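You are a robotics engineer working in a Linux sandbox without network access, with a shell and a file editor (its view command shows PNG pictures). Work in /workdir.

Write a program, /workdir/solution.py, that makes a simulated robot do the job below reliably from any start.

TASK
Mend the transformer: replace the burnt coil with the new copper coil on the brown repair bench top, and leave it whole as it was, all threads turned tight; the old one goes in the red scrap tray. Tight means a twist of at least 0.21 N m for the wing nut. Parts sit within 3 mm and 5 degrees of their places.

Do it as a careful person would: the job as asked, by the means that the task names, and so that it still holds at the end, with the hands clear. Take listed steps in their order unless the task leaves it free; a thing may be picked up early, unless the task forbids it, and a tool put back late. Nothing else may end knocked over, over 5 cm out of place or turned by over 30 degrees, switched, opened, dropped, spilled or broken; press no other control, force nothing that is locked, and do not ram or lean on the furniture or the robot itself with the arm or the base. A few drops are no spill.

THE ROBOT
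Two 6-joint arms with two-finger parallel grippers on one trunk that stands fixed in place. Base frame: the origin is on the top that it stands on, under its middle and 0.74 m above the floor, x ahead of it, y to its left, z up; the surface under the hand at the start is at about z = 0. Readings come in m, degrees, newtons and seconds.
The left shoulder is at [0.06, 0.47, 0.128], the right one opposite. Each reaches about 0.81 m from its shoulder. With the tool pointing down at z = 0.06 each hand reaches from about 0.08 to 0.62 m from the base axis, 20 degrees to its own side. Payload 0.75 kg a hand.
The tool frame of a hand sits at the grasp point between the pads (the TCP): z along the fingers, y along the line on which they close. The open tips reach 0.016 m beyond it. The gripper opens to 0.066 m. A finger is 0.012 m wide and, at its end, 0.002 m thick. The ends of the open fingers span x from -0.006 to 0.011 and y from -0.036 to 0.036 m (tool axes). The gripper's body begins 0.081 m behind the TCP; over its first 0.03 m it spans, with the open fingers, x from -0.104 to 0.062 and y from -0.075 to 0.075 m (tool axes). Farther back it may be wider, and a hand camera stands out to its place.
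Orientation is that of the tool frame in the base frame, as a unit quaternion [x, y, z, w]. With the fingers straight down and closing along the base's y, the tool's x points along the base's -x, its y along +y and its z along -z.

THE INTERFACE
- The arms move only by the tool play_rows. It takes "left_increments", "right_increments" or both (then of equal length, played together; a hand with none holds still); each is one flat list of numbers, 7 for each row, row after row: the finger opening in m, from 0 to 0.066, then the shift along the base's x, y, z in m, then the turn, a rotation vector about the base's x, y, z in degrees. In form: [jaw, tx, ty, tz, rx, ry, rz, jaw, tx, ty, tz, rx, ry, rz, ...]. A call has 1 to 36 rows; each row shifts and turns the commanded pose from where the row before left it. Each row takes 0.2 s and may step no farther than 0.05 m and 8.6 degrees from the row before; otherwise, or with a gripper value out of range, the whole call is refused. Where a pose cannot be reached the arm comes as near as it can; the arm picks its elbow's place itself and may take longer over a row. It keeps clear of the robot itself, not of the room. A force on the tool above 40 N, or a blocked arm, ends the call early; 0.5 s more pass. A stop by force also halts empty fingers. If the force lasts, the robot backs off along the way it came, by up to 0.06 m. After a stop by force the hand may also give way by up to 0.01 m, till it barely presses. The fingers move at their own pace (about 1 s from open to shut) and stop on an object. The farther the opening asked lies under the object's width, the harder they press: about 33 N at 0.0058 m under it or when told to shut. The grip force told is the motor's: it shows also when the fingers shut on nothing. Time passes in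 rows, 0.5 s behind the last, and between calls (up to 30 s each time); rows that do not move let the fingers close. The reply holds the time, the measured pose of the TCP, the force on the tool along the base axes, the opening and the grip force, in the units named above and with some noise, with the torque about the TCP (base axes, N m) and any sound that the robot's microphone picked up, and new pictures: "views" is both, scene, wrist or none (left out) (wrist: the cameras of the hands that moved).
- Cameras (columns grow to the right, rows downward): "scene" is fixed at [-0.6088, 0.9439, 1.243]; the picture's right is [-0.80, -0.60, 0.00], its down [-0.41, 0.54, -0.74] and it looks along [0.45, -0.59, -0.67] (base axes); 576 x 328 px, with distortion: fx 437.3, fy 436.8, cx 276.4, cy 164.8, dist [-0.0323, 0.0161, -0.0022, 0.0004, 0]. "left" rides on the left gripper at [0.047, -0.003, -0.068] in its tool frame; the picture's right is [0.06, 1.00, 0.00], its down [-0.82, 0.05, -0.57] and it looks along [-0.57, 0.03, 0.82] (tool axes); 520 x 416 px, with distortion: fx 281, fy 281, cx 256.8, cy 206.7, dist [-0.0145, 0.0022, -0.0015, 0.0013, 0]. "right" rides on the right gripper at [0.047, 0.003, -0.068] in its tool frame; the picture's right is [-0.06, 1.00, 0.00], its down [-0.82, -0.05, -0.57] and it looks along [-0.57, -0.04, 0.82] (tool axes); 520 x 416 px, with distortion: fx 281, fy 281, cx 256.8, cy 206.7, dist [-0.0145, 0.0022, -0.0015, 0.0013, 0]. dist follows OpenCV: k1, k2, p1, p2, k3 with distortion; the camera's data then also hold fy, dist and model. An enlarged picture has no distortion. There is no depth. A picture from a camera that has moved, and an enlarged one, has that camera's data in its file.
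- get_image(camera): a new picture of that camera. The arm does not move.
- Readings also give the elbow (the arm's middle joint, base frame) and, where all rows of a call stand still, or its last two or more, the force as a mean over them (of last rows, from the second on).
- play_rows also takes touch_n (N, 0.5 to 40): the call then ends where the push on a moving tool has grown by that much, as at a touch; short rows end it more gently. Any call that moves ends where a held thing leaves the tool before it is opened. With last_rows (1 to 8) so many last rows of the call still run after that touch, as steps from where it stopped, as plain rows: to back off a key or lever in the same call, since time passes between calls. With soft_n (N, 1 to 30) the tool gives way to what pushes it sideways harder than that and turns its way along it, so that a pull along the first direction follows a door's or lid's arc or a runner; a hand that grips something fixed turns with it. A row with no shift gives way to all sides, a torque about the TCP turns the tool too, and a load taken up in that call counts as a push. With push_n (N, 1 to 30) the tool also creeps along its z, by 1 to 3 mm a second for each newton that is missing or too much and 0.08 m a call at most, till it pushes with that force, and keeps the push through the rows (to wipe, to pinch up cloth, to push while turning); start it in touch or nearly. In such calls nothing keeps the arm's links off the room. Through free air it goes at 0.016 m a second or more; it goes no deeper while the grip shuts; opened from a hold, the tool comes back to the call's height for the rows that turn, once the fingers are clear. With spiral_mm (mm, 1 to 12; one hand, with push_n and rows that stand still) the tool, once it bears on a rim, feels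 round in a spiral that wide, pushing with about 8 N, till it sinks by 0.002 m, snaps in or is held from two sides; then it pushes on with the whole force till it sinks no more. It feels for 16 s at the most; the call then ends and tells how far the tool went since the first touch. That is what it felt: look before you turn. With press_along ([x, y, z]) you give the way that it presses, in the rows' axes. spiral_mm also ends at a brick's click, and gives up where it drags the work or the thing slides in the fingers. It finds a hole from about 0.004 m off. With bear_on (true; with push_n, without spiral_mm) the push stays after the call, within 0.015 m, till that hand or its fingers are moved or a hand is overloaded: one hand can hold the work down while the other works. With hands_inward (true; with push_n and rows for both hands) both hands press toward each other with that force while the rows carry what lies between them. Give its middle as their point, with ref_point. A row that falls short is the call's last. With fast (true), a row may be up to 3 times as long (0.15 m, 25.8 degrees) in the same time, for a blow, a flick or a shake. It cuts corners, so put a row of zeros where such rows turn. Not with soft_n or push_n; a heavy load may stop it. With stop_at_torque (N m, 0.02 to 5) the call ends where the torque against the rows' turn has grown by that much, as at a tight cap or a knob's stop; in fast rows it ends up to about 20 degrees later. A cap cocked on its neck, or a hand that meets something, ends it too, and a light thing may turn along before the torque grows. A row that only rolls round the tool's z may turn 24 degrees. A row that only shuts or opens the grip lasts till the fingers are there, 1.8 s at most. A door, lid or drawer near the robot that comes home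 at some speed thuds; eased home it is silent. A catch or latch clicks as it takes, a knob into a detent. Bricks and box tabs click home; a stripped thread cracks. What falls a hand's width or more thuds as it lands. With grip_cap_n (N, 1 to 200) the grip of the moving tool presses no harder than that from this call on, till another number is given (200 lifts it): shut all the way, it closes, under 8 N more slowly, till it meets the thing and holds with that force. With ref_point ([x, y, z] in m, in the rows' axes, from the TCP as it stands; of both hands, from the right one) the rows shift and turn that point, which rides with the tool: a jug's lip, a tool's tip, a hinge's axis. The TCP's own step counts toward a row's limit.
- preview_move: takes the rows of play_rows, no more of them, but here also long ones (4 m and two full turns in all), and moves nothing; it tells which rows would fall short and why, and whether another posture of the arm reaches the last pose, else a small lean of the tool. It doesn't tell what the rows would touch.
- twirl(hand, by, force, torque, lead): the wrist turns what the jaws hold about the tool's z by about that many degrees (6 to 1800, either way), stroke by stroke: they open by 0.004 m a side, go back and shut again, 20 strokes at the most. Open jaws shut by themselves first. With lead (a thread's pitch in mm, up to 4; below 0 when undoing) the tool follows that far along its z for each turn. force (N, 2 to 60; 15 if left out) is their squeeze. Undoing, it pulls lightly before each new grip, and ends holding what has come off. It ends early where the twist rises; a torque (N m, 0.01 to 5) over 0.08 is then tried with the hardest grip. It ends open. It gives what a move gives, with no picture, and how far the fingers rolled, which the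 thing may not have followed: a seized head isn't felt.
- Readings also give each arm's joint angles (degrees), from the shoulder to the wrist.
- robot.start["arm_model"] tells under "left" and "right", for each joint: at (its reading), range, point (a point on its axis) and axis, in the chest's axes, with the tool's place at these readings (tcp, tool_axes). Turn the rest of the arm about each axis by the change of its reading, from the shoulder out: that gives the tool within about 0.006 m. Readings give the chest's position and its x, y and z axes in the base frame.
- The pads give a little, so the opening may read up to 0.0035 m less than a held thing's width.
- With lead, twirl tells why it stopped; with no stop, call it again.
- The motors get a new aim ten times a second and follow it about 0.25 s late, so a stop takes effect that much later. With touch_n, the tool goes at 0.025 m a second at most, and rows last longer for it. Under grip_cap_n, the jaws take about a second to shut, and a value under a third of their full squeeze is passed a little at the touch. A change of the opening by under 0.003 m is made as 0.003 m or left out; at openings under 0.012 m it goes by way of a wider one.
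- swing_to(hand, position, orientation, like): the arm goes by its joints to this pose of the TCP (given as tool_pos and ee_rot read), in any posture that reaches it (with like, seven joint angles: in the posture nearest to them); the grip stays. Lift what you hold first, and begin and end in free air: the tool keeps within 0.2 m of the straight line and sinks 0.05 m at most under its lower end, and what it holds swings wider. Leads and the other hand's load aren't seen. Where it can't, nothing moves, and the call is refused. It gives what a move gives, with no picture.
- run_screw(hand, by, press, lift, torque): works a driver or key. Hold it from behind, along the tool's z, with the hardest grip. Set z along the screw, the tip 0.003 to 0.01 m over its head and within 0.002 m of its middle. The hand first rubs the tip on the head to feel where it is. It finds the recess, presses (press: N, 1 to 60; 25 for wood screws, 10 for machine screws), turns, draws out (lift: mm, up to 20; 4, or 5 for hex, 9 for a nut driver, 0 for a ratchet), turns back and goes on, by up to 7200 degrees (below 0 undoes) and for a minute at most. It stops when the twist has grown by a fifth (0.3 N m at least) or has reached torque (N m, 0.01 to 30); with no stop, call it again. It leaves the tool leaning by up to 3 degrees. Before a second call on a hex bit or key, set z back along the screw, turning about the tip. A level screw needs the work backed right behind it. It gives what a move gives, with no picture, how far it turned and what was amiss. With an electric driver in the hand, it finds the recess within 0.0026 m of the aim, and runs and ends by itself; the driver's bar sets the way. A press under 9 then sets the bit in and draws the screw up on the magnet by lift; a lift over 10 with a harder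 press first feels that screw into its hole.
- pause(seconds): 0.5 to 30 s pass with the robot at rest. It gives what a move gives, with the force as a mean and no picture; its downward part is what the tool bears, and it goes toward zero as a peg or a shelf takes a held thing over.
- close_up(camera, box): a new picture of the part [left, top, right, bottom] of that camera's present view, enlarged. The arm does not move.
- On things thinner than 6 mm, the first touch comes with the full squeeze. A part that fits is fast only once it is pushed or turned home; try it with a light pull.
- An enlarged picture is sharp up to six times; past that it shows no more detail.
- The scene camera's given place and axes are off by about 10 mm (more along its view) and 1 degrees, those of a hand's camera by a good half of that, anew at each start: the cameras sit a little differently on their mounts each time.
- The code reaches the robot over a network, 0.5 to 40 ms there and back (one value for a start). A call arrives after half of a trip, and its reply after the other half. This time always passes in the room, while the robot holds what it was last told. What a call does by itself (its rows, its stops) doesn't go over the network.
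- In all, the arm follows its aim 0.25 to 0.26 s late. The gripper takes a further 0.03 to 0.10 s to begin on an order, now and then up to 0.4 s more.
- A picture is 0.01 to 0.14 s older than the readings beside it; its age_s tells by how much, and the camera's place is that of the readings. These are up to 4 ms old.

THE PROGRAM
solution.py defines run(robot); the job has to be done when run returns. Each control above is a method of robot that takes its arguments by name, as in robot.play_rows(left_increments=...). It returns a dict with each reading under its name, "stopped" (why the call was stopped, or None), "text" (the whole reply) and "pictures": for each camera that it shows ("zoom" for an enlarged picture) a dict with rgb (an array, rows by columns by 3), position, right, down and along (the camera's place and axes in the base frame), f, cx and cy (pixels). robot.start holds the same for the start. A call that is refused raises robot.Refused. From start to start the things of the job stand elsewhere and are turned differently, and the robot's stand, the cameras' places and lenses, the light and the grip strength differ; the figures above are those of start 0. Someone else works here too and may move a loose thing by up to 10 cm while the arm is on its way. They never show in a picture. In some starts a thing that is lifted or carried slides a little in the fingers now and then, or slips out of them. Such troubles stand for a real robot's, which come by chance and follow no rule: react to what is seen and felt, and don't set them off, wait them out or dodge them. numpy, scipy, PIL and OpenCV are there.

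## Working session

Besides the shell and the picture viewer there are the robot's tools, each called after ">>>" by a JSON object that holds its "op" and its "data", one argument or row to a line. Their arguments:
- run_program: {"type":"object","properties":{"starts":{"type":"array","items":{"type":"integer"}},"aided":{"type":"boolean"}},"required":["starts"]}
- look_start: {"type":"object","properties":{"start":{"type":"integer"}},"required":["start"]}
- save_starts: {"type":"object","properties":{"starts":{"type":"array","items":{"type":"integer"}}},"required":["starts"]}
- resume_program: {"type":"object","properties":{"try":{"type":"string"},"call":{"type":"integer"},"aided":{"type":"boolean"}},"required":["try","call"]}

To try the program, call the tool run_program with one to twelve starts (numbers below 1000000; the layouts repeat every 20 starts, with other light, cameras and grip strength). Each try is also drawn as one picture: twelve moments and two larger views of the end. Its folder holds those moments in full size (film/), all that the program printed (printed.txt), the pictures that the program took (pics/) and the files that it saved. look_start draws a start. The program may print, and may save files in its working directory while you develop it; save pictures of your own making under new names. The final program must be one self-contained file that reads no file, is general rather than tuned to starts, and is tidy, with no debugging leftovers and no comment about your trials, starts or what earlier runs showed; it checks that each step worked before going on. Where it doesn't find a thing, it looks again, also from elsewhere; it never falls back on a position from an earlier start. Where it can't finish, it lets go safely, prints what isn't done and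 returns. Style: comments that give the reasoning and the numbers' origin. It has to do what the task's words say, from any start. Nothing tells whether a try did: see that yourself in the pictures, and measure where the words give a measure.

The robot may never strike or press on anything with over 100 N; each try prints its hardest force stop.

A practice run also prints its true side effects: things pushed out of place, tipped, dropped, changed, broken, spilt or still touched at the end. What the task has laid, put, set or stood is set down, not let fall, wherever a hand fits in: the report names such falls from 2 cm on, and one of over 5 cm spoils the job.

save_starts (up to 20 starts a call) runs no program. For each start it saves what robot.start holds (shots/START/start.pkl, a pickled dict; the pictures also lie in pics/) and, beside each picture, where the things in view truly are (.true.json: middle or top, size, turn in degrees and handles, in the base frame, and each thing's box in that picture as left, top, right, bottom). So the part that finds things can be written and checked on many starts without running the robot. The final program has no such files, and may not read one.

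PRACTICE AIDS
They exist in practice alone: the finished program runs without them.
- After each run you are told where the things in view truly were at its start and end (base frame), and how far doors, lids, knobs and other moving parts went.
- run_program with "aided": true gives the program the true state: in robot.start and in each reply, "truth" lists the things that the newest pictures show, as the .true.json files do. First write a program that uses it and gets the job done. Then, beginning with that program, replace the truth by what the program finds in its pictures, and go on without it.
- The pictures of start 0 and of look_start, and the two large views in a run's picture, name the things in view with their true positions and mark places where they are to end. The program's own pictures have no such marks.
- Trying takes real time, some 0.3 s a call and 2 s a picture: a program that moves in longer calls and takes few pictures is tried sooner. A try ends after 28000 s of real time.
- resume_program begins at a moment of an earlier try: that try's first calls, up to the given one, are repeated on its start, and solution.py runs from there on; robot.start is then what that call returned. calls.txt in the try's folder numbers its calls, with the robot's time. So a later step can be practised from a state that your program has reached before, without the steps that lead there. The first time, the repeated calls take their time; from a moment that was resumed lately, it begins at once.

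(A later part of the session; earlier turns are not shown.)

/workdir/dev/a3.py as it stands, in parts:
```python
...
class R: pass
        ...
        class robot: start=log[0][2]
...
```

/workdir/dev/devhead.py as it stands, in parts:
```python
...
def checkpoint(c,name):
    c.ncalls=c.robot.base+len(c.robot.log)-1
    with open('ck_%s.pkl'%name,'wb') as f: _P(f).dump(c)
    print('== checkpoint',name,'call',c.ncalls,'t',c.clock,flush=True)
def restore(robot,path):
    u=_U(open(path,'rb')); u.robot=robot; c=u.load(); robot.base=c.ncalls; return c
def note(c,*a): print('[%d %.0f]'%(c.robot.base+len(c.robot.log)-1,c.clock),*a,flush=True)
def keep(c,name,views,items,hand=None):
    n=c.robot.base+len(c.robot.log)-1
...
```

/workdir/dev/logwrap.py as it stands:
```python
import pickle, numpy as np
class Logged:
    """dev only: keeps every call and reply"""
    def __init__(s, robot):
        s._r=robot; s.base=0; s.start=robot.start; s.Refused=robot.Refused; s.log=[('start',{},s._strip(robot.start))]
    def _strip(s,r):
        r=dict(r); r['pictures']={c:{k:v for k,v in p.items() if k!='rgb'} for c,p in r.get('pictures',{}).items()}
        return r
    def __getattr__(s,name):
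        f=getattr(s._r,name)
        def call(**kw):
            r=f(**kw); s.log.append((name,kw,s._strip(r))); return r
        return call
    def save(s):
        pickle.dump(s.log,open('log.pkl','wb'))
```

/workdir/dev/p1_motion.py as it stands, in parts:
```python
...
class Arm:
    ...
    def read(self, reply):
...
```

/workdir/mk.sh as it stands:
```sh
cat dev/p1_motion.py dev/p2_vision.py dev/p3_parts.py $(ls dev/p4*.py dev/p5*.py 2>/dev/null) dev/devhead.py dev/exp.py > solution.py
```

>>> {"op": "run_program", "data": {
  "starts": [0,1,2,4,5,6,7,8,9,10],
  "aided": true
}}

```text
start 0: the program ran to its end; ended at 127 s after 59 calls; force stops 0; side effects: none; picture: runs/029_start0/film.png
truly, at the start (base frame, m): copper coil middle [0.155, 0.015, 0.056], turned -90.0 degrees; copper coil middle [0.031, -0.209, 0.03], turned -157.0 degrees; copper coil middle [0.155, -0.095, 0.056], turned -90.0 degrees; clamp channel middle [0.155, -0.04, 0.093], turned -90.0 degrees; burnt coil middle [0.155, -0.04, 0.056], turned -90.0 degrees; red scrap tray top [0.185, 0.235, 0.004], turned -90.0 degrees; leaflet middle [0.392, -0.133, 0.133], turned -88.0 degrees; red scrap tray middle [0.185, 0.235, 0.015], turned -90.0 degrees; transformer core middle [0.155, -0.04, 0.057], turned -90.0 degrees
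truly, at the end (base frame, m): copper coil middle [0.155, 0.015, 0.056], turned -90.0 degrees; copper coil middle [0.031, -0.209, 0.03], turned -157.0 degrees; copper coil middle [0.155, -0.095, 0.056], turned -90.0 degrees; clamp channel middle [0.155, -0.04, 0.093], turned -90.0 degrees; wing nut middle [0.155, -0.126, 0.107], turned -90.0 degrees; burnt coil middle [0.155, -0.04, 0.056], turned -90.0 degrees; red scrap tray top [0.185, 0.235, 0.004], turned -90.0 degrees; red scrap tray middle [0.185, 0.235, 0.015], turned -90.0 degrees; yellow wound tooth middle [-0.115, -0.3, 0.034], turned -84.0 degrees; transformer core middle [0.155, -0.04, 0.057], turned -90.0 degrees
[13 17] mount 0.9622036751566827 pose 0.7548718824803498 [-6.59  7.89  0.64 -1.26  2.7   0.98]
[15 22] pose 0.7559995870302102 [-0.31  0.26  1.33  0.16  0.64  0.17]
[17 30] pose 0.7680813594254993 [ 0.16  0.1   0.49 -0.28 -0.17  0.15]
[19 35] None [-0.56  0.95  0.46  0.13 -0.08  0.08] [  63.31  -20.46   96.78    3.06  103.22 -133.82]
[21 39] None [ 0.22  0.15 -0.03  0.16 -0.06  0.16] [ 63.24 -20.23  96.69   3.07 103.19 -43.82]
[23 44] None [-0.04 -0.63 -0.08 -0.13  0.1   0.13] [ 63.13 -20.24  96.71   3.41 102.99  46.12]
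[25 48] None [ 0.35 -0.03  0.08  0.03 -0.13  0.09] [ 63.21 -20.29  96.72   3.12 103.01 136.08]
[27 52] None [-0.77  0.02  0.06  0.01  0.04 -0.21] [125.89 -15.44  92.43   3.3  102.48 135.89]
[29 56] None [-0.26  0.02 -0.04 -0.03  0.05 -0.03] [125.82 -15.51  92.51   3.29 102.48  45.99]
[31 61] None [ 0.34  0.13  0.28  0.08 -0.05  0.03] [125.76 -15.49  92.43   3.21 102.69 -44.02]
[33 66] None [-0.55 -0.3  -0.45 -0.1   0.16 -0.09] [ 125.81  -15.55   92.63    3.27  102.23 -134.07]
[39 77] mount 0.9543393115740529 pose 0.7694579767638499 [-14.21   2.64  -3.     2.72   0.94  -3.29]
[41 82] pose 0.7681007488233378 [-0.66 -0.72 -0.09  0.27  0.27 -0.04]
[43 90] pose 0.7602458697460075 [-0.66 -0.69  0.36 -0.04  0.09  0.17]
[45 95] None [ 0.57 -0.56 -0.5  -0.06  0.05 -0.24] [ 63.32 -20.49  97.69   2.03 100.78 137.31]
[47 100] None [-0.33 -0.28  0.62 -0.03 -0.07  0.34] [ 63.62 -20.5   97.48   1.93 100.98  47.03]
[49 104] None [ 0.52 -0.49  0.23  0.   -0.03 -0.13] [ 63.41 -20.49  97.55   1.92 100.9  -42.72]
[51 109] None [-0.35  0.1   0.31  0.07  0.06  0.21] [  63.55  -20.49   97.54    2.03  100.82 -132.89]
[53 114] None [-0.4   0.8   0.36  0.07 -0.08 -0.29] [ 126.15  -15.51   93.1     1.84  100.3  -132.41]
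[55 118] None [-0.01 -0.59  0.07 -0.08  0.03 -0.17] [126.14 -15.71  93.35   2.01 100.38 -42.5 ]
[57 122] None [ 0.39 -0.1   0.48  0.06 -0.08 -0.43] [126.11 -15.69  93.25   1.91 100.41  47.71]
[59 127] None [-0.1   0.31  0.45  0.13  0.02 -0.24] [126.11 -15.68  93.24   1.94 100.22 137.53]

start 1: the program ran to its end; ended at 126 s after 58 calls; force stops 0; side effects: none; picture: runs/029_start1/film.png
truly, at the start (base frame, m): copper coil middle [0.255, 0.065, 0.056], turned -90.0 degrees; copper coil middle [0.2, -0.216, 0.03], turned -18.0 degrees; copper coil middle [0.255, -0.045, 0.056], turned -90.0 degrees; clamp channel middle [0.255, 0.01, 0.093], turned -90.0 degrees; wing nut middle [0.255, 0.096, 0.107], turned -90.0 degrees; wing nut middle [0.255, -0.076, 0.107], turned -90.0 degrees; burnt coil middle [0.255, 0.01, 0.056], turned -90.0 degrees; red scrap tray top [0.285, 0.285, 0.004], turned -90.0 degrees; transformer core middle [0.255, 0.01, 0.057], turned -90.0 degrees; leaflet middle [0.508, 0.052, 0.133], turned -94.0 degrees; red scrap tray middle [0.285, 0.285, 0.015], turned -90.0 degrees; yellow wound tooth middle [-0.015, -0.25, 0.034], turned -84.0 degrees
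truly, at the end (base frame, m): copper coil middle [0.255, 0.065, 0.056], turned -90.0 degrees; copper coil middle [0.2, -0.216, 0.03], turned -18.0 degrees; copper coil middle [0.255, -0.045, 0.056], turned -90.0 degrees; clamp channel middle [0.255, 0.01, 0.093], turned -90.0 degrees; wing nut middle [0.255, 0.096, 0.107], turned -90.0 degrees; wing nut middle [0.255, -0.076, 0.107], turned -90.0 degrees; burnt coil middle [0.255, 0.01, 0.056], turned -90.0 degrees; red scrap tray top [0.285, 0.285, 0.004], turned -90.0 degrees; red scrap tray middle [0.285, 0.285, 0.015], turned -90.0 degrees; yellow wound tooth middle [-0.015, -0.25, 0.034], turned -84.0 degrees; transformer core middle [0.255, 0.01, 0.057], turned -90.0 degrees; leaflet middle [0.508, 0.052, 0.133], turned -94.0 degrees
[12 15] mount 0.9665962497240091 pose 0.7233680311037052 [-8.38  6.13 -2.   -1.7   2.31  1.29]
[14 20] pose 0.7293050668368941 [ 1.    0.27  0.46 -0.03  0.61 -0.19]
[16 28] pose 0.7640365725494482 [-0.51  0.28  0.55 -0.16 -0.3   0.19]
[18 33] None [ 0.11  1.05 -0.61  0.17  0.14  0.03] [  62.84  -20.02   96.98    3.11  102.97 -135.19]
[20 38] None [ 0.3  -0.17  1.54 -0.22 -0.3   0.18] [ 63.08 -20.04  96.58   2.89 102.91 -44.86]
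[22 42] None [-0.61  0.74  0.34  0.2   0.01  0.25] [ 63.07 -20.    96.79   3.05 103.19  45.24]
[24 46] None [ 0.09  0.27  0.5  -0.17  0.14  0.15] [ 62.77 -20.05  96.8    3.34 102.89 134.91]
[26 51] None [-0.03 -1.21  0.39 -0.28  0.08  0.18] [125.47 -15.15  92.48   3.03 102.12 135.01]
[28 55] None [ 0.67  0.52 -0.04  0.28 -0.1   0.1 ] [125.41 -15.12  92.54   3.21 102.66  44.91]
[30 60] None [ 0.63 -0.11  0.35 -0.22 -0.25  0.13] [125.67 -15.19  92.53   2.73 102.42 -44.92]
[32 64] None [-0.32 -0.49 -0.15 -0.1   0.25  0.13] [ 125.46  -15.19   92.63    3.21  102.07 -135.02]
[38 77] mount 0.9630375946630546 pose 0.738442550268697 [-2.05 -9.96 -2.64 -1.68 -0.13  3.32]
[40 82] pose 0.732263398120508 [ 0.21 -0.06 -0.43  0.27  0.01 -0.04]
[42 90] pose 0.7805763406925909 [ 0.19 -0.2   0.48 -0.33  0.49  0.15]
[44 94] None [ 0.14 -0.24  0.19  0.09 -0.06 -0.1 ] [ 63.12 -20.02  97.11  -0.65 104.33 131.12]
[46 99] None [-0.25 -0.27  0.28 -0.01 -0.11  0.26] [ 63.28 -20.02  97.09  -0.75 104.46  40.9 ]
[48 104] None [ 0.17 -0.26  0.3   0.05 -0.08 -0.09] [ 63.15 -20.02  97.08  -0.77 104.42 -48.88]
[50 108] None [ 0.03  0.05  0.3   0.1  -0.06 -0.16] [  63.18  -20.     97.06   -0.72  104.32 -138.77]
[52 112] None [-1.65  1.53  0.39  0.16  0.17  0.05] [ 125.85  -14.86   92.48   -0.67  103.65 -138.91]
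[54 117] None [-0.04 -1.25 -0.96 -0.34 -0.22 -0.05] [125.93 -15.1   92.97  -0.69 104.1  -48.73]
[56 122] None [-0.61  0.65  1.41  0.23  0.27 -0.06] [125.75 -15.14  92.55  -0.56 103.81  41.13]
[58 126] None [-0.23 -0.47 -0.45 -0.07 -0.08 -0.05] [125.9  -15.14  92.91  -0.67 103.83 131.25]

start 2: the program ran to its end; ended at 128 s after 59 calls; force stops 0; side effects: none; picture: runs/029_start2/film.png
truly, at the start (base frame, m): copper coil middle [0.155, 0.015, 0.056], turned -90.0 degrees; copper coil middle [0.077, -0.316, 0.03], turned -47.0 degrees; copper coil middle [0.155, -0.095, 0.056], turned -90.0 degrees; laminated bar middle [0.155, -0.04, 0.088], turned -90.0 degrees; clamp channel middle [0.155, -0.04, 0.093], turned -90.0 degrees; wing nut middle [0.155, 0.046, 0.107], turned -90.0 degrees; wing nut middle [0.155, -0.126, 0.107], turned -90.0 degrees; burnt coil middle [0.155, -0.04, 0.056], turned -90.0 degrees; red scrap tray top [0.185, 0.235, 0.004], turned -90.0 degrees; leaflet middle [0.4, -0.2, 0.133], turned -76.0 degrees; transformer core middle [0.155, -0.04, 0.057], turned -90.0 degrees; red scrap tray middle [0.185, 0.235, 0.015], turned -90.0 degrees
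truly, at the end (base frame, m): copper coil middle [0.155, 0.015, 0.056], turned -90.0 degrees; copper coil middle [0.077, -0.316, 0.03], turned -47.0 degrees; copper coil middle [0.155, -0.095, 0.056], turned -90.0 degrees; laminated bar middle [0.155, -0.04, 0.088], turned -90.0 degrees; clamp channel middle [0.155, -0.04, 0.093], turned -90.0 degrees; wing nut middle [0.155, 0.046, 0.107], turned -90.0 degrees; wing nut middle [0.155, -0.126, 0.107], turned -90.0 degrees; burnt coil middle [0.155, -0.04, 0.056], turned -90.0 degrees; red scrap tray top [0.185, 0.235, 0.004], turned -90.0 degrees; red scrap tray middle [0.185, 0.235, 0.015], turned -90.0 degrees; yellow wound tooth middle [-0.115, -0.3, 0.034], turned -84.0 degrees; transformer core middle [0.155, -0.04, 0.057], turned -90.0 degrees
[13 18] mount 0.9628014496861746 pose 0.718790587341189 [-2.1   4.7  -2.74  0.26 -1.47 -3.45]
[15 23] pose 0.7488829205155603 [ 0.55 -0.14  1.27  0.34  0.1  -0.07]
[17 31] pose 0.7639423096386103 [ 0.47  0.27  0.52 -0.18  0.08  0.19]
[19 36] None [-1.25  0.84 -0.47  0.13  0.05  0.14] [  64.08  -20.09   97.07   -1.41  103.22 -137.29]
[21 40] None [ 0.69 -0.73 -0.27  0.06 -0.21  0.13] [ 64.03 -19.76  96.75  -1.62 103.1  -47.41]
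[23 44] None [ 0.71 -1.25 -0.71 -0.3   0.04  0.14] [ 63.75 -19.81  96.89  -1.16 102.81  42.43]
[25 49] None [-0.52  0.47 -0.05  0.27 -0.13 -0.19] [ 64.14 -19.9   96.84  -1.58 103.32 132.39]
[27 53] None [ 0.64 -0.75 -1.34 -0.09  0.15  0.15] [126.2  -15.19  92.92  -1.26 102.18 132.3 ]
[29 58] None [ 0.56  0.15  0.04  0.08 -0.26 -0.11] [126.52 -15.    92.47  -1.51 102.88  42.3 ]
[31 62] None [-0.14  0.54 -0.54  0.11 -0.04 -0.29] [126.56 -15.09  92.67  -1.37 102.67 -47.81]
[33 67] None [ 0.26 -0.35  0.76 -0.1   0.14  0.04] [ 126.34  -15.14   92.46   -1.35  102.58 -137.69]
[39 78] mount 0.9310480222481817 pose 0.7188033432140425 [ 4.67 -0.72 -5.09 -1.44 -1.79  0.72]
[41 83] pose 0.7113369318377276 [ 0.93 -0.37  0.88  0.25  0.25 -0.31]
[43 91] pose 0.7350324935327405 [ 0.06  0.07  0.09 -0.25  0.69  0.19]
[45 96] None [-0.12 -0.21 -0.3   0.2  -0.13  0.01] [ 63.48 -19.53  96.99  -1.58 103.16 134.29]
[47 101] None [ 0.81  0.08  0.12 -0.09  0.17 -0.16] [ 63.23 -19.12  96.57  -1.46 103.61  44.25]
[49 105] None [-0.19  0.08 -0.07  0.25 -0.03  0.22] [ 63.49 -19.48  96.91  -1.55 103.23 -45.89]
[51 110] None [ 0.21 -0.34 -0.12 -0.45 -0.09  0.07] [  63.66  -19.16   96.65   -1.93  103.7  -135.66]
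[53 114] None [-0.11 -0.6  -1.33  0.08  0.05  0.11] [ 126.22  -14.71   92.95   -1.66  102.5  -135.69]
[55 119] None [-0.71  1.82 -0.83 -0.25 -0.08  0.32] [125.96 -14.02  92.2   -1.56 102.95 -46.13]
[57 123] None [ 0.3  -0.51  0.67  0.15  0.18  0.2 ] [126.07 -14.71  92.55  -1.53 102.81  44.11]
[59 128] None [-0.88  0.81 -1.13 -0.13 -0.19  0.27] [126.19 -14.2   92.43  -1.67 102.81 134.13]

start 4: the program ran to its end; ended at 131 s after 59 calls; force stops 0; side effects: none; picture: runs/029_start4/film.png
truly, at the start (base frame, m): copper coil middle [0.105, -0.035, 0.056], turned -90.0 degrees; copper coil middle [0.122, -0.266, 0.03], turned 55.0 degrees; copper coil middle [0.105, -0.145, 0.056], turned -90.0 degrees; clamp channel middle [0.105, -0.09, 0.093], turned -90.0 degrees; wing nut middle [0.105, -0.004, 0.107], turned -90.0 degrees; wing nut middle [0.105, -0.176, 0.107], turned -90.0 degrees; burnt coil middle [0.105, -0.09, 0.056], turned -90.0 degrees; red scrap tray top [0.135, 0.185, 0.004], turned -90.0 degrees; leaflet middle [0.305, -0.274, 0.133], turned -100.0 degrees; transformer core middle [0.105, -0.09, 0.057], turned -90.0 degrees
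truly, at the end (base frame, m): copper coil middle [0.105, -0.035, 0.056], turned -90.0 degrees; copper coil middle [0.122, -0.266, 0.03], turned 55.0 degrees; copper coil middle [0.105, -0.145, 0.056], turned -90.0 degrees; laminated bar middle [0.105, -0.09, 0.088], turned -90.0 degrees; clamp channel middle [0.105, -0.09, 0.093], turned -90.0 degrees; wing nut middle [0.105, -0.004, 0.107], turned -90.0 degrees; wing nut middle [0.105, -0.176, 0.107], turned -90.0 degrees; burnt coil middle [0.105, -0.09, 0.056], turned -90.0 degrees; red scrap tray top [0.135, 0.185, 0.004], turned -90.0 degrees; red scrap tray middle [0.135, 0.185, 0.015], turned -90.0 degrees; yellow wound tooth middle [-0.165, -0.35, 0.034], turned -84.0 degrees; transformer core middle [0.105, -0.09, 0.057], turned -90.0 degrees
[13 20] mount 0.9614126588849657 pose 0.7393393212531589 [-6.44  4.12 -1.32 -0.43  0.23  0.74]
[15 25] pose 0.7525132942390096 [-1.12 -0.03  0.91  0.14 -0.   -0.15]
[17 33] pose 0.7644211431306297 [ 0.79  0.07  0.28 -0.13  0.08  0.08]
[19 39] None [-1.02  0.72 -0.88  0.31  0.13  0.04] [  63.91  -19.98   96.95    0.28  103.02 -133.69]
[21 43] None [ 0.4  -0.66  2.21 -0.41 -0.3  -0.04] [ 63.83 -20.01  96.38   0.21 102.86 -43.87]
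[23 48] None [-0.4   0.83 -2.14  0.56  0.17 -0.18] [ 63.83 -19.82  97.07   0.25 103.05  46.  ]
[25 52] None [ 0.9  -0.56  0.32 -0.26 -0.22  0.08] [ 63.67 -19.97  96.72   0.28 102.59 136.11]
[27 56] None [ 0.91 -0.44 -0.69 -0.06  0.08  0.17] [126.1  -15.28  92.76   0.39 102.08 136.06]
[29 62] None [-0.39  0.15  1.29  0.07  0.27 -0.08] [126.23 -15.12  92.23   0.63 102.52  45.99]
[31 66] None [-0.49  0.44 -1.51  0.02 -0.21 -0.35] [126.63 -15.13  92.78   0.13 102.21 -44.  ]
[33 70] None [-0.27 -0.45  0.6  -0.12  0.15  0.16] [ 126.31  -15.17   92.4     0.34  102.24 -133.75]
[39 81] mount 0.9499367862366535 pose 0.7525580524968499 [ 6.26 -6.33 -2.03 -1.64 -1.05 -2.91]
[41 86] pose 0.7540256102165869 [-0.81  0.58  1.3   0.08  0.26 -0.11]
[43 94] pose 0.7657174348578341 [-1.23  0.07  0.39 -0.44 -0.15  0.07]
[45 100] None [ 0.13 -0.53  1.31  0.09 -0.18 -0.25] [ 63.59 -19.96  96.62  -1.39 104.75 138.69]
[47 104] None [ 0.38 -0.03 -0.86 -0.09  0.18 -0.1 ] [ 63.38 -19.74  96.86  -1.13 104.66  48.39]
[49 109] None [ 0.24 -0.25  0.31 -0.17 -0.23  0.15] [ 63.73 -19.81  96.7   -1.61 104.78 -41.62]
[51 113] None [ 0.44  0.44  0.08  0.25  0.08 -0.31] [  63.37  -19.86   96.78   -1.12  104.44 -131.41]
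[53 117] None [ 1.04  0.08 -1.05 -0.01 -0.15  0.11] [ 126.05  -15.14   92.83   -1.43  103.96 -131.81]
[55 122] None [-0.45  0.18  0.59 -0.17  0.25 -0.2 ] [125.99 -14.95  92.33  -1.   104.23 -41.47]
[57 126] None [ 0.23  0.36 -0.38  0.11 -0.23  0.28] [126.25 -15.    92.56  -1.51 104.1   48.2 ]
[59 131] None [-0.15 -0.32  0.75 -0.14  0.07 -0.1 ] [126.1  -15.01  92.35  -1.1  104.28 138.52]

start 5: the program ran to its end; ended at 125 s after 58 calls; force stops 0; side effects: none; picture: runs/029_start5/film.png
truly, at the start (base frame, m): copper coil middle [0.205, 0.065, 0.056], turned -90.0 degrees; copper coil middle [0.317, -0.06, 0.03], turned -166.0 degrees; copper coil middle [0.205, -0.045, 0.056], turned -90.0 degrees; laminated bar middle [0.205, 0.01, 0.088], turned -90.0 degrees; clamp channel middle [0.205, 0.01, 0.093], turned -90.0 degrees; wing nut middle [0.205, 0.096, 0.107], turned -90.0 degrees; wing nut middle [0.205, -0.076, 0.107], turned -90.0 degrees; burnt coil middle [0.205, 0.01, 0.056], turned -90.0 degrees; red scrap tray top [0.235, 0.285, 0.004], turned -90.0 degrees; transformer core middle [0.205, 0.01, 0.057], turned -90.0 degrees; leaflet middle [0.482, -0.03, 0.133], turned -83.0 degrees; red scrap tray middle [0.235, 0.285, 0.015], turned -90.0 degrees
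truly, at the end (base frame, m): copper coil middle [0.205, 0.065, 0.056], turned -90.0 degrees; copper coil middle [0.317, -0.06, 0.03], turned -166.0 degrees; copper coil middle [0.205, -0.045, 0.056], turned -90.0 degrees; laminated bar middle [0.205, 0.01, 0.088], turned -90.0 degrees; clamp channel middle [0.205, 0.01, 0.093], turned -90.0 degrees; wing nut middle [0.205, 0.096, 0.107], turned -90.0 degrees; wing nut middle [0.205, -0.076, 0.107], turned -90.0 degrees; burnt coil middle [0.205, 0.01, 0.056], turned -90.0 degrees; red scrap tray top [0.235, 0.285, 0.004], turned -90.0 degrees; red scrap tray middle [0.235, 0.285, 0.015], turned -90.0 degrees; yellow wound tooth middle [-0.065, -0.25, 0.034], turned -84.0 degrees; transformer core middle [0.205, 0.01, 0.057], turned -90.0 degrees
[12 15] mount 0.9594203052539201 pose 0.6208054637101117 [-14.22  -8.07  -2.37  -3.98  -0.02   3.97]
[14 20] pose 0.7261863644854889 [-1.36  0.58  0.32  0.16  0.19  0.08]
[16 28] pose 0.7114402553817109 [ 0.18  0.22  0.42 -0.16 -0.08  0.16]
[18 33] None [ 1.11 -0.04  0.76 -0.15  0.1  -0.16] [  63.42  -19.76   96.47    1.93   99.8  -132.38]
[20 37] None [-0.27  0.35 -0.83  0.22 -0.12  0.01] [ 63.94 -19.83  96.84   1.56  99.79 -41.77]
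[22 42] None [ 0.55  0.07  0.7  -0.05 -0.05  0.13] [ 63.63 -19.79  96.51   1.81  99.87  48.09]
[24 46] None [ 0.29 -0.24 -0.89 -0.06 -0.04 -0.17] [ 63.71 -19.86  96.88   1.82  99.5  137.87]
[26 50] None [-1.17 -0.91 -0.02  0.08 -0.11  0.09] [126.45 -14.7   92.12   1.79  99.31 138.27]
[28 55] None [ 1.09  0.08  0.34 -0.05 -0.01  0.06] [126.18 -15.16  92.48   1.8   99.3   47.97]
[30 60] None [-0.49 -0.68 -0.36 -0.06  0.02 -0.08] [126.37 -14.92  92.39   1.75  99.13 -42.  ]
[32 64] None [-0.26 -0.2   0.57 -0.35  0.18  0.08] [ 126.43  -15.21   92.48    1.7    98.93 -131.79]
[38 76] mount 0.9665458173471232 pose 0.7423175234234669 [-1.16  2.97 -2.77  1.3  -1.06 -4.48]
[40 81] pose 0.7487577581545494 [ 0.27  0.27  0.55  0.2   0.22 -0.13]
[42 89] pose 0.7357644217552215 [ 0.56 -0.37 -0.05 -0.21  0.37  0.11]
[44 94] None [ 0.04  0.87 -1.25  0.09 -0.2   0.02] [ 63.18 -19.73  96.91  -0.2  101.21 138.3 ]
[46 98] None [0.12 0.54 1.23 0.3  0.   0.26] [ 62.92 -19.71  96.4    0.08 101.66  47.87]
[48 103] None [-0.64 -0.76 -0.2  -0.26  0.01 -0.07] [ 63.18 -19.74  96.71  -0.24 101.89 -41.61]
[50 107] None [-0.54 -0.55  0.29 -0.06  0.15  0.07] [  62.99  -19.77   96.64   -0.02  101.8  -131.89]
[52 112] None [ 0.48 -0.19 -0.89  0.16  0.   -0.24] [ 125.63  -15.14   92.78   -0.22  100.78 -131.58]
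[54 116] None [-0.53  0.22 -0.04 -0.17 -0.06 -0.18] [125.66 -14.71  92.22  -0.08 101.28 -41.58]
[56 120] None [-0.44 -0.27 -0.08  0.15  0.12 -0.11] [125.7  -15.03  92.52  -0.06 100.93  48.4 ]
[58 124] None [ 0.57 -0.19  0.33 -0.04 -0.05 -0.09] [125.52 -14.97  92.38  -0.07 101.2  138.2 ]

start 6: the program ran to its end; ended at 126 s after 58 calls; force stops 0; side effects: none; picture: runs/029_start6/film.png
truly, at the start (base frame, m): copper coil middle [0.155, 0.065, 0.056], turned -90.0 degrees; copper coil middle [0.107, -0.167, 0.03], turned 116.0 degrees; copper coil middle [0.155, -0.045, 0.056], turned -90.0 degrees; clamp channel middle [0.155, 0.01, 0.093], turned -90.0 degrees; wing nut middle [0.155, 0.096, 0.107], turned -90.0 degrees; wing nut middle [0.155, -0.076, 0.107], turned -90.0 degrees; burnt coil middle [0.155, 0.01, 0.056], turned -90.0 degrees; red scrap tray top [0.185, 0.285, 0.004], turned -90.0 degrees; red scrap tray middle [0.185, 0.285, 0.015], turned -90.0 degrees; transformer core middle [0.155, 0.01, 0.057], turned -90.0 degrees; leaflet middle [0.366, -0.168, 0.133], turned -102.0 degrees
truly, at the end (base frame, m): copper coil middle [0.155, 0.065, 0.056], turned -90.0 degrees; copper coil middle [0.107, -0.167, 0.03], turned 116.0 degrees; copper coil middle [0.155, -0.045, 0.056], turned -90.0 degrees; clamp channel middle [0.155, 0.01, 0.093], turned -90.0 degrees; wing nut middle [0.155, 0.096, 0.107], turned -90.0 degrees; wing nut middle [0.155, -0.076, 0.107], turned -90.0 degrees; burnt coil middle [0.155, 0.01, 0.056], turned -90.0 degrees; red scrap tray top [0.185, 0.285, 0.004], turned -90.0 degrees; red scrap tray middle [0.185, 0.285, 0.015], turned -90.0 degrees; yellow wound tooth middle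 [-0.115, -0.25, 0.034], turned -84.0 degrees; transformer core middle [0.155, 0.01, 0.057], turned -90.0 degrees
[12 16] mount 0.9689054855255907 pose 0.6869274425816005 [-10.32   5.94  -1.31  -1.15   2.44   2.19]
[14 21] pose 0.725304837582725 [ 0.82  0.26  1.2   0.05  0.42 -0.16]
[16 29] pose 0.7172964235720322 [-0.16  0.3   0.48 -0.06 -0.17  0.11]
[18 33] None [ 0.1   0.18  0.09 -0.03  0.07  0.21] [  62.94  -20.18   96.91    2.88  102.91 -134.34]
[20 38] None [-0.07  0.08  0.16  0.04 -0.18  0.05] [ 63.2  -20.18  96.9    2.62 102.93 -44.31]
[22 42] None [-0.19  0.11  0.31 -0.07  0.09  0.03] [ 62.96 -20.16  96.86   2.99 102.99  45.51]
[24 46] None [ 0.22  0.1   0.15 -0.1  -0.04  0.05] [ 62.95 -20.21  96.94   2.89 102.81 135.49]
[26 51] None [-0.34 -0.07  0.83 -0.05 -0.04  0.11] [125.71 -15.32  92.47   2.81 102.48 135.7 ]
[28 55] None [ 0.46  0.32 -0.87  0.19 -0.13  0.15] [125.58 -15.37  92.84   2.88 102.45  45.62]
[30 60] None [-0.16 -0.47  0.88 -0.32 -0.16 -0.25] [125.85 -15.36  92.5    2.48 102.4  -44.6 ]
[32 64] None [ 0.66 -0.05 -1.16  0.06 -0.09 -0.07] [ 125.55  -15.45   92.98    2.77  102.21 -134.65]
[38 76] mount 0.9379288857668608 pose 0.7096443481070286 [-7.49  3.95 -3.83  1.21 -2.72 -0.99]
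[40 81] pose 0.7203915987544174 [ 0.11 -0.16  0.5   0.28  0.26 -0.1 ]
[42 89] pose 0.7372729328348591 [-0.23 -0.12  0.3  -0.18  0.16  0.17]
[44 95] None [-0.2  -1.12 -0.6  -0.25  0.15 -0.37] [ 64.16 -19.87  97.07  -1.88 101.28 135.96]
[46 99] None [ 0.13  0.33  0.52  0.14 -0.29 -0.08] [ 64.41 -19.87  96.85  -2.1  101.02  45.88]
[48 104] None [ 0.09 -0.35  0.17  0.03  0.02 -0.16] [ 64.21 -19.85  96.9   -1.94 101.18 -44.21]
[50 108] None [ 0.1  -0.36  0.47 -0.01 -0.01 -0.21] [  64.25  -19.86   96.85   -1.99  101.19 -134.12]
[52 112] None [-0.38  0.58 -0.9  -0.04 -0.07  0.14] [ 126.91  -14.94   92.75   -2.01  100.44 -134.42]
[54 117] None [ 0.31  0.45  0.69 -0.02  0.05 -0.35] [126.74 -14.99  92.49  -1.92 100.73 -44.08]
[56 122] None [-0.09  0.46 -1.01  0.09 -0.1  -0.33] [126.91 -15.02  92.85  -2.04 100.4   46.04]
[58 126] None [ 0.4  -0.43  0.73 -0.15 -0.01 -0.16] [126.78 -15.07  92.56  -1.83 100.82 135.79]

start 7: the program ran to its end; ended at 127 s after 58 calls; force stops 0; side effects: none; picture: runs/029_start7/film.png
truly, at the start (base frame, m): copper coil middle [0.205, 0.015, 0.056], turned -90.0 degrees; copper coil middle [0.097, -0.31, 0.03], turned 82.0 degrees; copper coil middle [0.205, -0.095, 0.056], turned -90.0 degrees; laminated bar middle [0.205, -0.04, 0.088], turned -90.0 degrees; clamp channel middle [0.205, -0.04, 0.093], turned -90.0 degrees; wing nut middle [0.205, 0.046, 0.107], turned -90.0 degrees; wing nut middle [0.205, -0.126, 0.107], turned -90.0 degrees; burnt coil middle [0.205, -0.04, 0.056], turned -90.0 degrees; red scrap tray top [0.235, 0.235, 0.004], turned -90.0 degrees; leaflet middle [0.436, -0.092, 0.133], turned -101.0 degrees; transformer core middle [0.205, -0.04, 0.057], turned -90.0 degrees; red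 scrap tray middle [0.235, 0.235, 0.015], turned -90.0 degrees
truly, at the end (base frame, m): copper coil middle [0.205, 0.015, 0.056], turned -90.0 degrees; copper coil middle [0.097, -0.31, 0.03], turned 82.0 degrees; copper coil middle [0.205, -0.095, 0.056], turned -90.0 degrees; clamp channel middle [0.205, -0.04, 0.093], turned -90.0 degrees; wing nut middle [0.205, -0.126, 0.107], turned -90.0 degrees; burnt coil middle [0.205, -0.04, 0.056], turned -90.0 degrees; red scrap tray top [0.235, 0.235, 0.004], turned -90.0 degrees; red scrap tray middle [0.235, 0.235, 0.015], turned -90.0 degrees; yellow wound tooth middle [-0.065, -0.3, 0.034], turned -84.0 degrees; transformer core middle [0.205, -0.04, 0.057], turned -90.0 degrees
[12 15] mount 0.9853475920224856 pose 0.7558659822186736 [-8.64 -2.4  -1.2  -2.3  -1.13 -1.37]
[14 20] pose 0.7717489493586365 [ 0.99  0.55  0.57 -0.08  0.62 -0.11]
[16 28] pose 0.7514448362137258 [ 0.03 -0.55  0.68 -0.1  -0.17  0.22]
[18 33] None [ 0.6   0.25 -1.56  0.11 -0.15  0.11] [  63.76  -20.11   97.04   -0.12  100.61 -136.43]
[20 38] None [ 0.3   0.23  1.85 -0.12  0.04  0.15] [ 63.63 -20.05  96.32   0.16 101.22 -46.47]
[22 42] None [-0.56  0.52  0.79  0.1  -0.02 -0.13] [ 63.88 -20.09  96.57   0.08 101.19  43.48]
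[24 47] None [-0.36 -0.16 -0.91  0.16 -0.14  0.08] [ 63.99 -20.05  96.87  -0.06 100.78 133.77]
[26 51] None [ 0.5  -0.79 -0.08  0.01  0.05 -0.09] [126.19 -15.21  92.42   0.19 100.29 133.19]
[28 56] None [ 0.43 -0.03 -0.06 -0.01 -0.13 -0.07] [126.43 -15.25  92.46   0.03 100.44  43.42]
[30 60] None [-0.29 -0.92 -0.02 -0.05  0.32 -0.01] [126.21 -15.24  92.44   0.31 100.16 -46.69]
[32 65] None [ 0.62  0.48  0.34  0.09 -0.11  0.08] [ 126.4   -15.31   92.44    0.03  100.54 -136.47]
[38 76] mount 0.9496293407308489 pose 0.7051571786853911 [ 1.28  1.64 -0.05  0.88 -1.7   3.72]
[40 82] pose 0.6546390099607464 [ 0.83  0.82  0.99  0.35  0.21 -0.09]
[42 90] pose 0.6990398616610142 [ 0.35  0.02 -0.31 -0.17  0.46  0.21]
[44 94] None [-0.05 -1.63 -0.16 -0.11  0.15 -0.13] [ 63.4  -20.25  96.74  -0.71 102.32 131.19]
[46 100] None [ 0.5   1.74  0.8   0.06 -0.02  0.2 ] [ 63.7  -19.75  96.12  -0.8  102.25  41.15]
[48 104] None [ 0.67 -1.92  0.91 -0.03 -0.2   0.06] [ 63.48 -20.32  96.58  -1.09 102.36 -48.99]
[50 108] None [-0.21  1.46 -0.88 -0.12  0.05  0.02] [  63.88  -19.82   96.51   -0.9   102.06 -138.5 ]
[52 112] None [-0.98 -0.86 -1.32  0.2   0.11  0.13] [ 126.5   -15.52   92.78   -0.92  101.13 -138.52]
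[54 118] None [ 0.79  1.44 -0.04  0.02 -0.28 -0.34] [126.05 -15.05  92.1   -1.13 101.79 -48.55]
[56 122] None [-0.69 -0.43 -1.29 -0.01  0.11  0.1 ] [126.27 -15.37  92.63  -0.73 101.36  41.32]
[58 127] None [ 0.79  0.35  1.67  0.18  0.02 -0.24] [126.06 -15.37  92.06  -0.91 101.78 131.41]

start 8: the program ran to its end; ended at 128 s after 59 calls; force stops 0; side effects: none; picture: runs/029_start8/film.png
truly, at the start (base frame, m): copper coil middle [0.155, 0.015, 0.056], turned -90.0 degrees; copper coil middle [-0.042, -0.162, 0.03], turned 56.0 degrees; copper coil middle [0.155, -0.095, 0.056], turned -90.0 degrees; clamp channel middle [0.155, -0.04, 0.093], turned -90.0 degrees; wing nut middle [0.155, 0.046, 0.107], turned -90.0 degrees; wing nut middle [0.155, -0.126, 0.107], turned -90.0 degrees; burnt coil middle [0.155, -0.04, 0.056], turned -90.0 degrees; red scrap tray top [0.185, 0.235, 0.004], turned -90.0 degrees; leaflet middle [0.448, 0.033, 0.133], turned -97.0 degrees; transformer core middle [0.155, -0.04, 0.057], turned -90.0 degrees; red scrap tray middle [0.185, 0.235, 0.015], turned -90.0 degrees
truly, at the end (base frame, m): copper coil middle [0.155, 0.015, 0.056], turned -90.0 degrees; copper coil middle [-0.042, -0.162, 0.03], turned 56.0 degrees; copper coil middle [0.155, -0.095, 0.056], turned -90.0 degrees; laminated bar middle [0.155, -0.04, 0.088], turned -90.0 degrees; clamp channel middle [0.155, -0.04, 0.093], turned -90.0 degrees; wing nut middle [0.155, -0.126, 0.107], turned -90.0 degrees; burnt coil middle [0.155, -0.04, 0.056], turned -90.0 degrees; red scrap tray top [0.185, 0.235, 0.004], turned -90.0 degrees; red scrap tray middle [0.185, 0.235, 0.015], turned -90.0 degrees; yellow wound tooth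 middle [-0.115, -0.3, 0.034], turned -84.0 degrees; transformer core middle [0.155, -0.04, 0.057], turned -90.0 degrees; leaflet middle [0.448, 0.033, 0.133], turned -97.0 degrees
[13 17] mount 0.9611357845956368 pose 0.6688402478047527 [-1.16 12.64  0.59  1.28  1.88  2.06]
[15 23] pose 0.7362911186580584 [-1.1  -0.36  1.28  0.33  0.05 -0.11]
[17 31] pose 0.723210783938609 [ 0.76  0.56  0.37 -0.19  0.08  0.15]
[19 36] None [-0.04 -0.26  2.28 -0.2   0.12  0.19] [  63.02  -20.17   96.28    1.68  105.5  -132.91]
[21 40] None [-0.53 -0.07 -0.11  0.03  0.06  0.01] [ 63.23 -20.2   96.78   1.51 105.28 -42.92]
[23 44] None [ 0.28 -0.76 -0.07 -0.19 -0.15  0.29] [ 63.17 -20.2   96.78   1.49 104.99  47.29]
[25 49] None [ 0.21  0.96  0.4   0.22  0.06 -0.03] [ 63.   -20.21  96.69   1.49 105.48 136.81]
[27 53] None [ 1.69 -0.72  0.29 -0.12  0.03  0.42] [125.36 -15.59  92.63   1.49 104.59 137.01]
[29 58] None [-0.07  0.71 -0.47  0.21 -0.16  0.04] [125.82 -15.37  92.57   1.53 104.87  47.1 ]
[31 62] None [-0.36 -0.81  0.29 -0.24  0.13  0.12] [125.74 -15.43  92.48   1.43 104.48 -42.92]
[33 67] None [ 1.05  0.19  0.04  0.18 -0.22  0.04] [ 125.64  -15.42   92.52    1.4   104.92 -133.11]
[39 78] mount 0.9624435099434441 pose 0.7190945487845628 [-6.34  0.4  -2.73 -0.64 -1.26 -0.22]
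[41 83] pose 0.7139031417065053 [ 0.03  0.39  1.26 -0.04  0.1  -0.18]
[43 91] pose 0.6498079222026576 [-1.19 -0.17 -0.69 -0.41 -0.23  0.1 ]
[45 96] None [-1.46 -0.03  0.15  0.08 -0.05 -0.07] [ 64.76 -19.73  96.71  -1.43 103.3  136.12]
[47 101] None [-0.31 -0.25 -0.08 -0.14  0.06 -0.08] [ 64.49 -19.51  96.56  -1.41 103.53  45.87]
[49 106] None [ 0.78 -0.36  0.19 -0.01 -0.22 -0.12] [ 64.43 -19.59  96.57  -1.68 103.36 -44.21]
[51 110] None [-0.92  0.47  0.33  0.15  0.07  0.2 ] [  64.57  -19.62   96.56   -1.33  103.3  -134.3 ]
[53 115] None [-0.19  0.52 -0.86  0.21 -0.09  0.02] [ 127.15  -14.81   92.54   -1.67  102.51 -134.22]
[55 119] None [-0.75  0.52  1.24  0.32  0.1  -0.07] [127.19 -14.77  92.09  -1.57 102.78 -44.07]
[57 124] None [ 0.21 -0.48 -0.15 -0.06 -0.18 -0.06] [127.13 -14.77  92.36  -1.51 102.97  45.87]
[59 128] None [ 0.02  0.52  0.25  0.07  0.14 -0.05] [126.89 -14.79  92.31  -1.32 102.69 135.67]

start 9: the program ran to its end; ended at 130 s after 58 calls; force stops 0; side effects: none; picture: runs/029_start9/film.png
truly, at the start (base frame, m): copper coil middle [0.105, -0.035, 0.056], turned -90.0 degrees; copper coil middle [-0.174, -0.218, 0.03], turned -142.0 degrees; copper coil middle [0.105, -0.145, 0.056], turned -90.0 degrees; laminated bar middle [0.105, -0.09, 0.088], turned -90.0 degrees; clamp channel middle [0.105, -0.09, 0.093], turned -90.0 degrees; wing nut middle [0.105, -0.004, 0.107], turned -90.0 degrees; wing nut middle [0.105, -0.176, 0.107], turned -90.0 degrees; burnt coil middle [0.105, -0.09, 0.056], turned -90.0 degrees; red scrap tray top [0.135, 0.185, 0.004], turned -90.0 degrees; leaflet middle [0.383, -0.009, 0.133], turned -79.0 degrees
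truly, at the end (base frame, m): copper coil middle [0.105, -0.035, 0.056], turned -90.0 degrees; copper coil middle [-0.174, -0.218, 0.03], turned -142.0 degrees; copper coil middle [0.105, -0.145, 0.056], turned -90.0 degrees; laminated bar middle [0.105, -0.09, 0.088], turned -90.0 degrees; clamp channel middle [0.105, -0.09, 0.093], turned -90.0 degrees; wing nut middle [0.105, -0.004, 0.107], turned -90.0 degrees; wing nut middle [0.105, -0.176, 0.107], turned -90.0 degrees; burnt coil middle [0.105, -0.09, 0.056], turned -90.0 degrees; red scrap tray top [0.135, 0.185, 0.004], turned -90.0 degrees; red scrap tray middle [0.135, 0.185, 0.015], turned -90.0 degrees; yellow wound tooth middle [-0.165, -0.35, 0.034], turned -84.0 degrees; transformer core middle [0.105, -0.09, 0.057], turned -90.0 degrees; leaflet middle [0.383, -0.009, 0.133], turned -79.0 degrees
[12 18] mount 0.9533968817634659 pose 0.7395888502523373 [-7.18  5.95 -2.02 -0.66  1.58  1.6 ]
[14 23] pose 0.7645064247862018 [-0.5  -0.2   0.9   0.1  -0.03 -0.12]
[16 31] pose 0.7832992713079184 [ 0.95  0.03  0.86 -0.15  0.26  0.14]
[18 37] None [ 1.61  0.01  0.18  0.23  0.25 -0.2 ] [  62.91  -19.63   96.52    1.81  103.06 -134.58]
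[20 41] None [-0.05 -0.12 -0.29 -0.08  0.   -0.03] [ 63.36 -19.99  96.92   1.72 102.69 -43.98]
[22 46] None [ 0.26  0.1   1.12 -0.18  0.01 -0.25] [ 63.19 -19.98  96.64   1.84 102.87  45.65]
[24 50] None [-0.83 -0.05 -0.86  0.14 -0.04  0.04] [ 63.56 -20.    97.04   1.65 102.69 136.27]
[26 55] None [-1.47 -0.85  0.26  0.04  0.11 -0.04] [125.97 -14.9   92.29   1.86 102.2  136.05]
[28 59] None [ 0.35 -0.44 -0.32  0.05 -0.08  0.07] [125.84 -15.07  92.57   1.71 102.28  45.99]
[30 64] None [-0.57  0.22  0.01 -0.   -0.05 -0.27] [126.12 -15.11  92.54   1.64 102.29 -44.08]
[32 68] None [ 0.15 -0.35 -0.52  0.06  0.08  0.02] [ 125.8   -15.18   92.71    1.79  102.1  -134.08]
[38 80] mount 0.9400033942610672 pose 0.7283123308879068 [-0.26 -5.54 -4.57 -1.48 -1.38 -4.12]
[40 85] pose 0.7512691075549155 [-0.3  -0.56  0.77  0.23  0.02 -0.25]
[42 93] pose 0.7399877106298491 [-0.79  0.14  0.31 -0.31  0.04  0.17]
[44 98] None [ 1.14  0.55 -0.64 -0.15 -0.07 -0.06] [ 63.25 -19.56  97.15  -1.65 103.66 138.48]
[46 103] None [ 0.11 -0.57  0.37 -0.05 -0.07  0.09] [ 63.3  -19.83  97.18  -1.6  103.87  48.41]
[48 107] None [ 0.38 -0.78  0.27 -0.04 -0.14 -0.04] [ 63.28 -19.87  97.24  -1.72 103.8  -41.51]
[50 112] None [-0.43  0.59  0.11  0.19  0.02  0.21] [  63.4   -19.82   97.23   -1.48  103.56 -131.59]
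[52 116] None [ 1.16 -0.07 -0.87  0.18  0.03 -0.27] [ 125.78  -15.27   93.4    -1.66  102.84 -131.35]
[54 121] None [-0.14  0.39  1.11 -0.14 -0.17  0.03] [125.93 -14.72  92.51  -1.63 103.63 -41.5 ]
[56 125] None [-0.34 -0.49 -0.66 -0.02  0.12 -0.1 ] [125.94 -15.08  93.19  -1.4  103.04  48.69]
[58 130] None [-0.01  0.4   1.95  0.39  0.11 -0.07] [125.96 -15.1   92.69  -1.66 103.16 138.62]

start 10: the program ran to its end; ended at 128 s after 59 calls; force stops 0; side effects: none; picture: runs/029_start10/film.png
truly, at the start (base frame, m): copper coil middle [0.155, 0.015, 0.056], turned -90.0 degrees; copper coil middle [0.048, -0.107, 0.03], turned 100.0 degrees; copper coil middle [0.155, -0.095, 0.056], turned -90.0 degrees; clamp channel middle [0.155, -0.04, 0.093], turned -90.0 degrees; wing nut middle [0.155, 0.046, 0.107], turned -90.0 degrees; wing nut middle [0.155, -0.126, 0.107], turned -90.0 degrees; burnt coil middle [0.155, -0.04, 0.056], turned -90.0 degrees; red scrap tray top [0.185, 0.235, 0.004], turned -90.0 degrees; leaflet middle [0.336, -0.143, 0.133], turned -94.0 degrees; red scrap tray middle [0.185, 0.235, 0.015], turned -90.0 degrees; transformer core middle [0.155, -0.04, 0.057], turned -90.0 degrees
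truly, at the end (base frame, m): copper coil middle [0.155, 0.015, 0.056], turned -90.0 degrees; copper coil middle [0.048, -0.107, 0.03], turned 100.0 degrees; copper coil middle [0.155, -0.095, 0.056], turned -90.0 degrees; clamp channel middle [0.155, -0.04, 0.093], turned -90.0 degrees; wing nut middle [0.155, 0.046, 0.107], turned -90.0 degrees; wing nut middle [0.155, -0.126, 0.107], turned -90.0 degrees; burnt coil middle [0.155, -0.04, 0.056], turned -90.0 degrees; red scrap tray top [0.185, 0.235, 0.004], turned -90.0 degrees; red scrap tray middle [0.185, 0.235, 0.015], turned -90.0 degrees; yellow wound tooth middle [-0.115, -0.3, 0.034], turned -84.0 degrees; transformer core middle [0.155, -0.04, 0.057], turned -90.0 degrees
[13 17] mount 0.9628263399668088 pose 0.7448962366742149 [ 1.68 12.86 -3.61  2.32  0.39  0.21]
[15 22] pose 0.7376347686731093 [ 0.72  0.08  0.86  0.11  0.44 -0.13]
[17 30] pose 0.7445542160489053 [ 0.15  0.57 -0.   -0.18  0.07  0.29]
[19 35] None [-1.85 -0.15  0.68 -0.21 -0.08 -0.14] [  63.41  -20.02   97.15    0.09  104.91 -135.39]
[21 40] None [-0.11 -0.54  0.24  0.13  0.12 -0.02] [ 63.1  -19.55  96.84   0.11 105.21 -45.59]
[23 45] None [-0.41  0.28 -0.01 -0.22 -0.14 -0.11] [ 63.09 -19.97  97.25   0.1  104.8   44.31]
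[25 50] None [0.41 0.29 0.56 0.09 0.   0.17] [ 62.91 -19.7   96.91   0.08 105.15 134.4 ]
[27 54] None [ 0.43 -1.34 -0.78  0.03 -0.07 -0.02] [125.39 -14.8   92.83   0.08 104.31 134.09]
[29 58] None [-0.08 -0.31 -0.29  0.01 -0.14  0.01] [125.67 -14.83  92.75   0.01 104.5   44.39]
[31 63] None [ 0.34 -0.34 -0.18  0.08 -0.03  0.16] [125.54 -14.89  92.79   0.09 104.52 -45.58]
[33 68] None [-0.17 -0.02  0.05 -0.07 -0.01 -0.  ] [ 125.7   -15.     92.84    0.01  104.37 -135.59]
[39 79] mount 0.9555996981925751 pose 0.6864363839884218 [-11.49   6.79  -0.54   2.36  -1.12   0.78]
[41 84] pose 0.7006761901485801 [-1.1   0.43  0.37  0.35 -0.1  -0.48]
[43 92] pose 0.7031653028491033 [-0.29  0.18  0.26 -0.23  0.3   0.26]
[45 98] None [-0.59 -0.74  0.48  0.08  0.1   0.03] [ 64.61 -20.3   96.73   0.03 101.   134.79]
[47 102] None [ 0.25  1.13 -0.49 -0.25 -0.08  0.21] [ 64.89 -19.8   96.5   -0.3  101.    44.82]
[49 106] None [ 0.64 -1.14  0.77  0.12 -0.08  0.09] [ 64.48 -20.31  96.68  -0.19 101.   -45.44]
[51 111] None [-0.19  0.16 -0.11 -0.05 -0.01  0.07] [  64.8   -20.13   96.7    -0.21  100.9  -135.1 ]
[53 115] None [-1.27  0.32 -0.28  0.28  0.04 -0.05] [ 127.58  -15.35   92.5    -0.32  100.04 -134.81]
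[55 119] None [ 0.4   0.25  0.88 -0.09  0.1  -0.04] [127.11 -15.29  92.21  -0.04 100.59 -45.22]
[57 124] None [ 0.31  0.27 -1.01  0.06 -0.02 -0.1 ] [127.22 -15.38  92.67  -0.16 100.17  44.91]
[59 128] None [ 0.1   0.46  0.87  0.17  0.03 -0.05] [127.25 -15.36  92.29  -0.19 100.36 134.88]
```

```bash
cd /workdir && python3 - <<'EOF'
s=open('dev/devhead.py').read()
s=s.replace("def note(c,*a): print('[%d %.0f]'%(c.robot.base+len(c.robot.log)-1,c.clock),*a,flush=True)",
"def note(c,*a):\n    with open('notes.txt','a') as f: print('[%d %.0f]'%(c.robot.base+len(c.robot.log)-1,c.clock),*a,file=f)")
s=s.replace("print('== checkpoint',name,'call',c.ncalls,'t',c.clock,flush=True)","note(c,'== checkpoint',name,'call',c.ncalls)")
open('dev/devhead.py','w').write(s)
EOF
sh mk.sh
```

```text
(no output)
```

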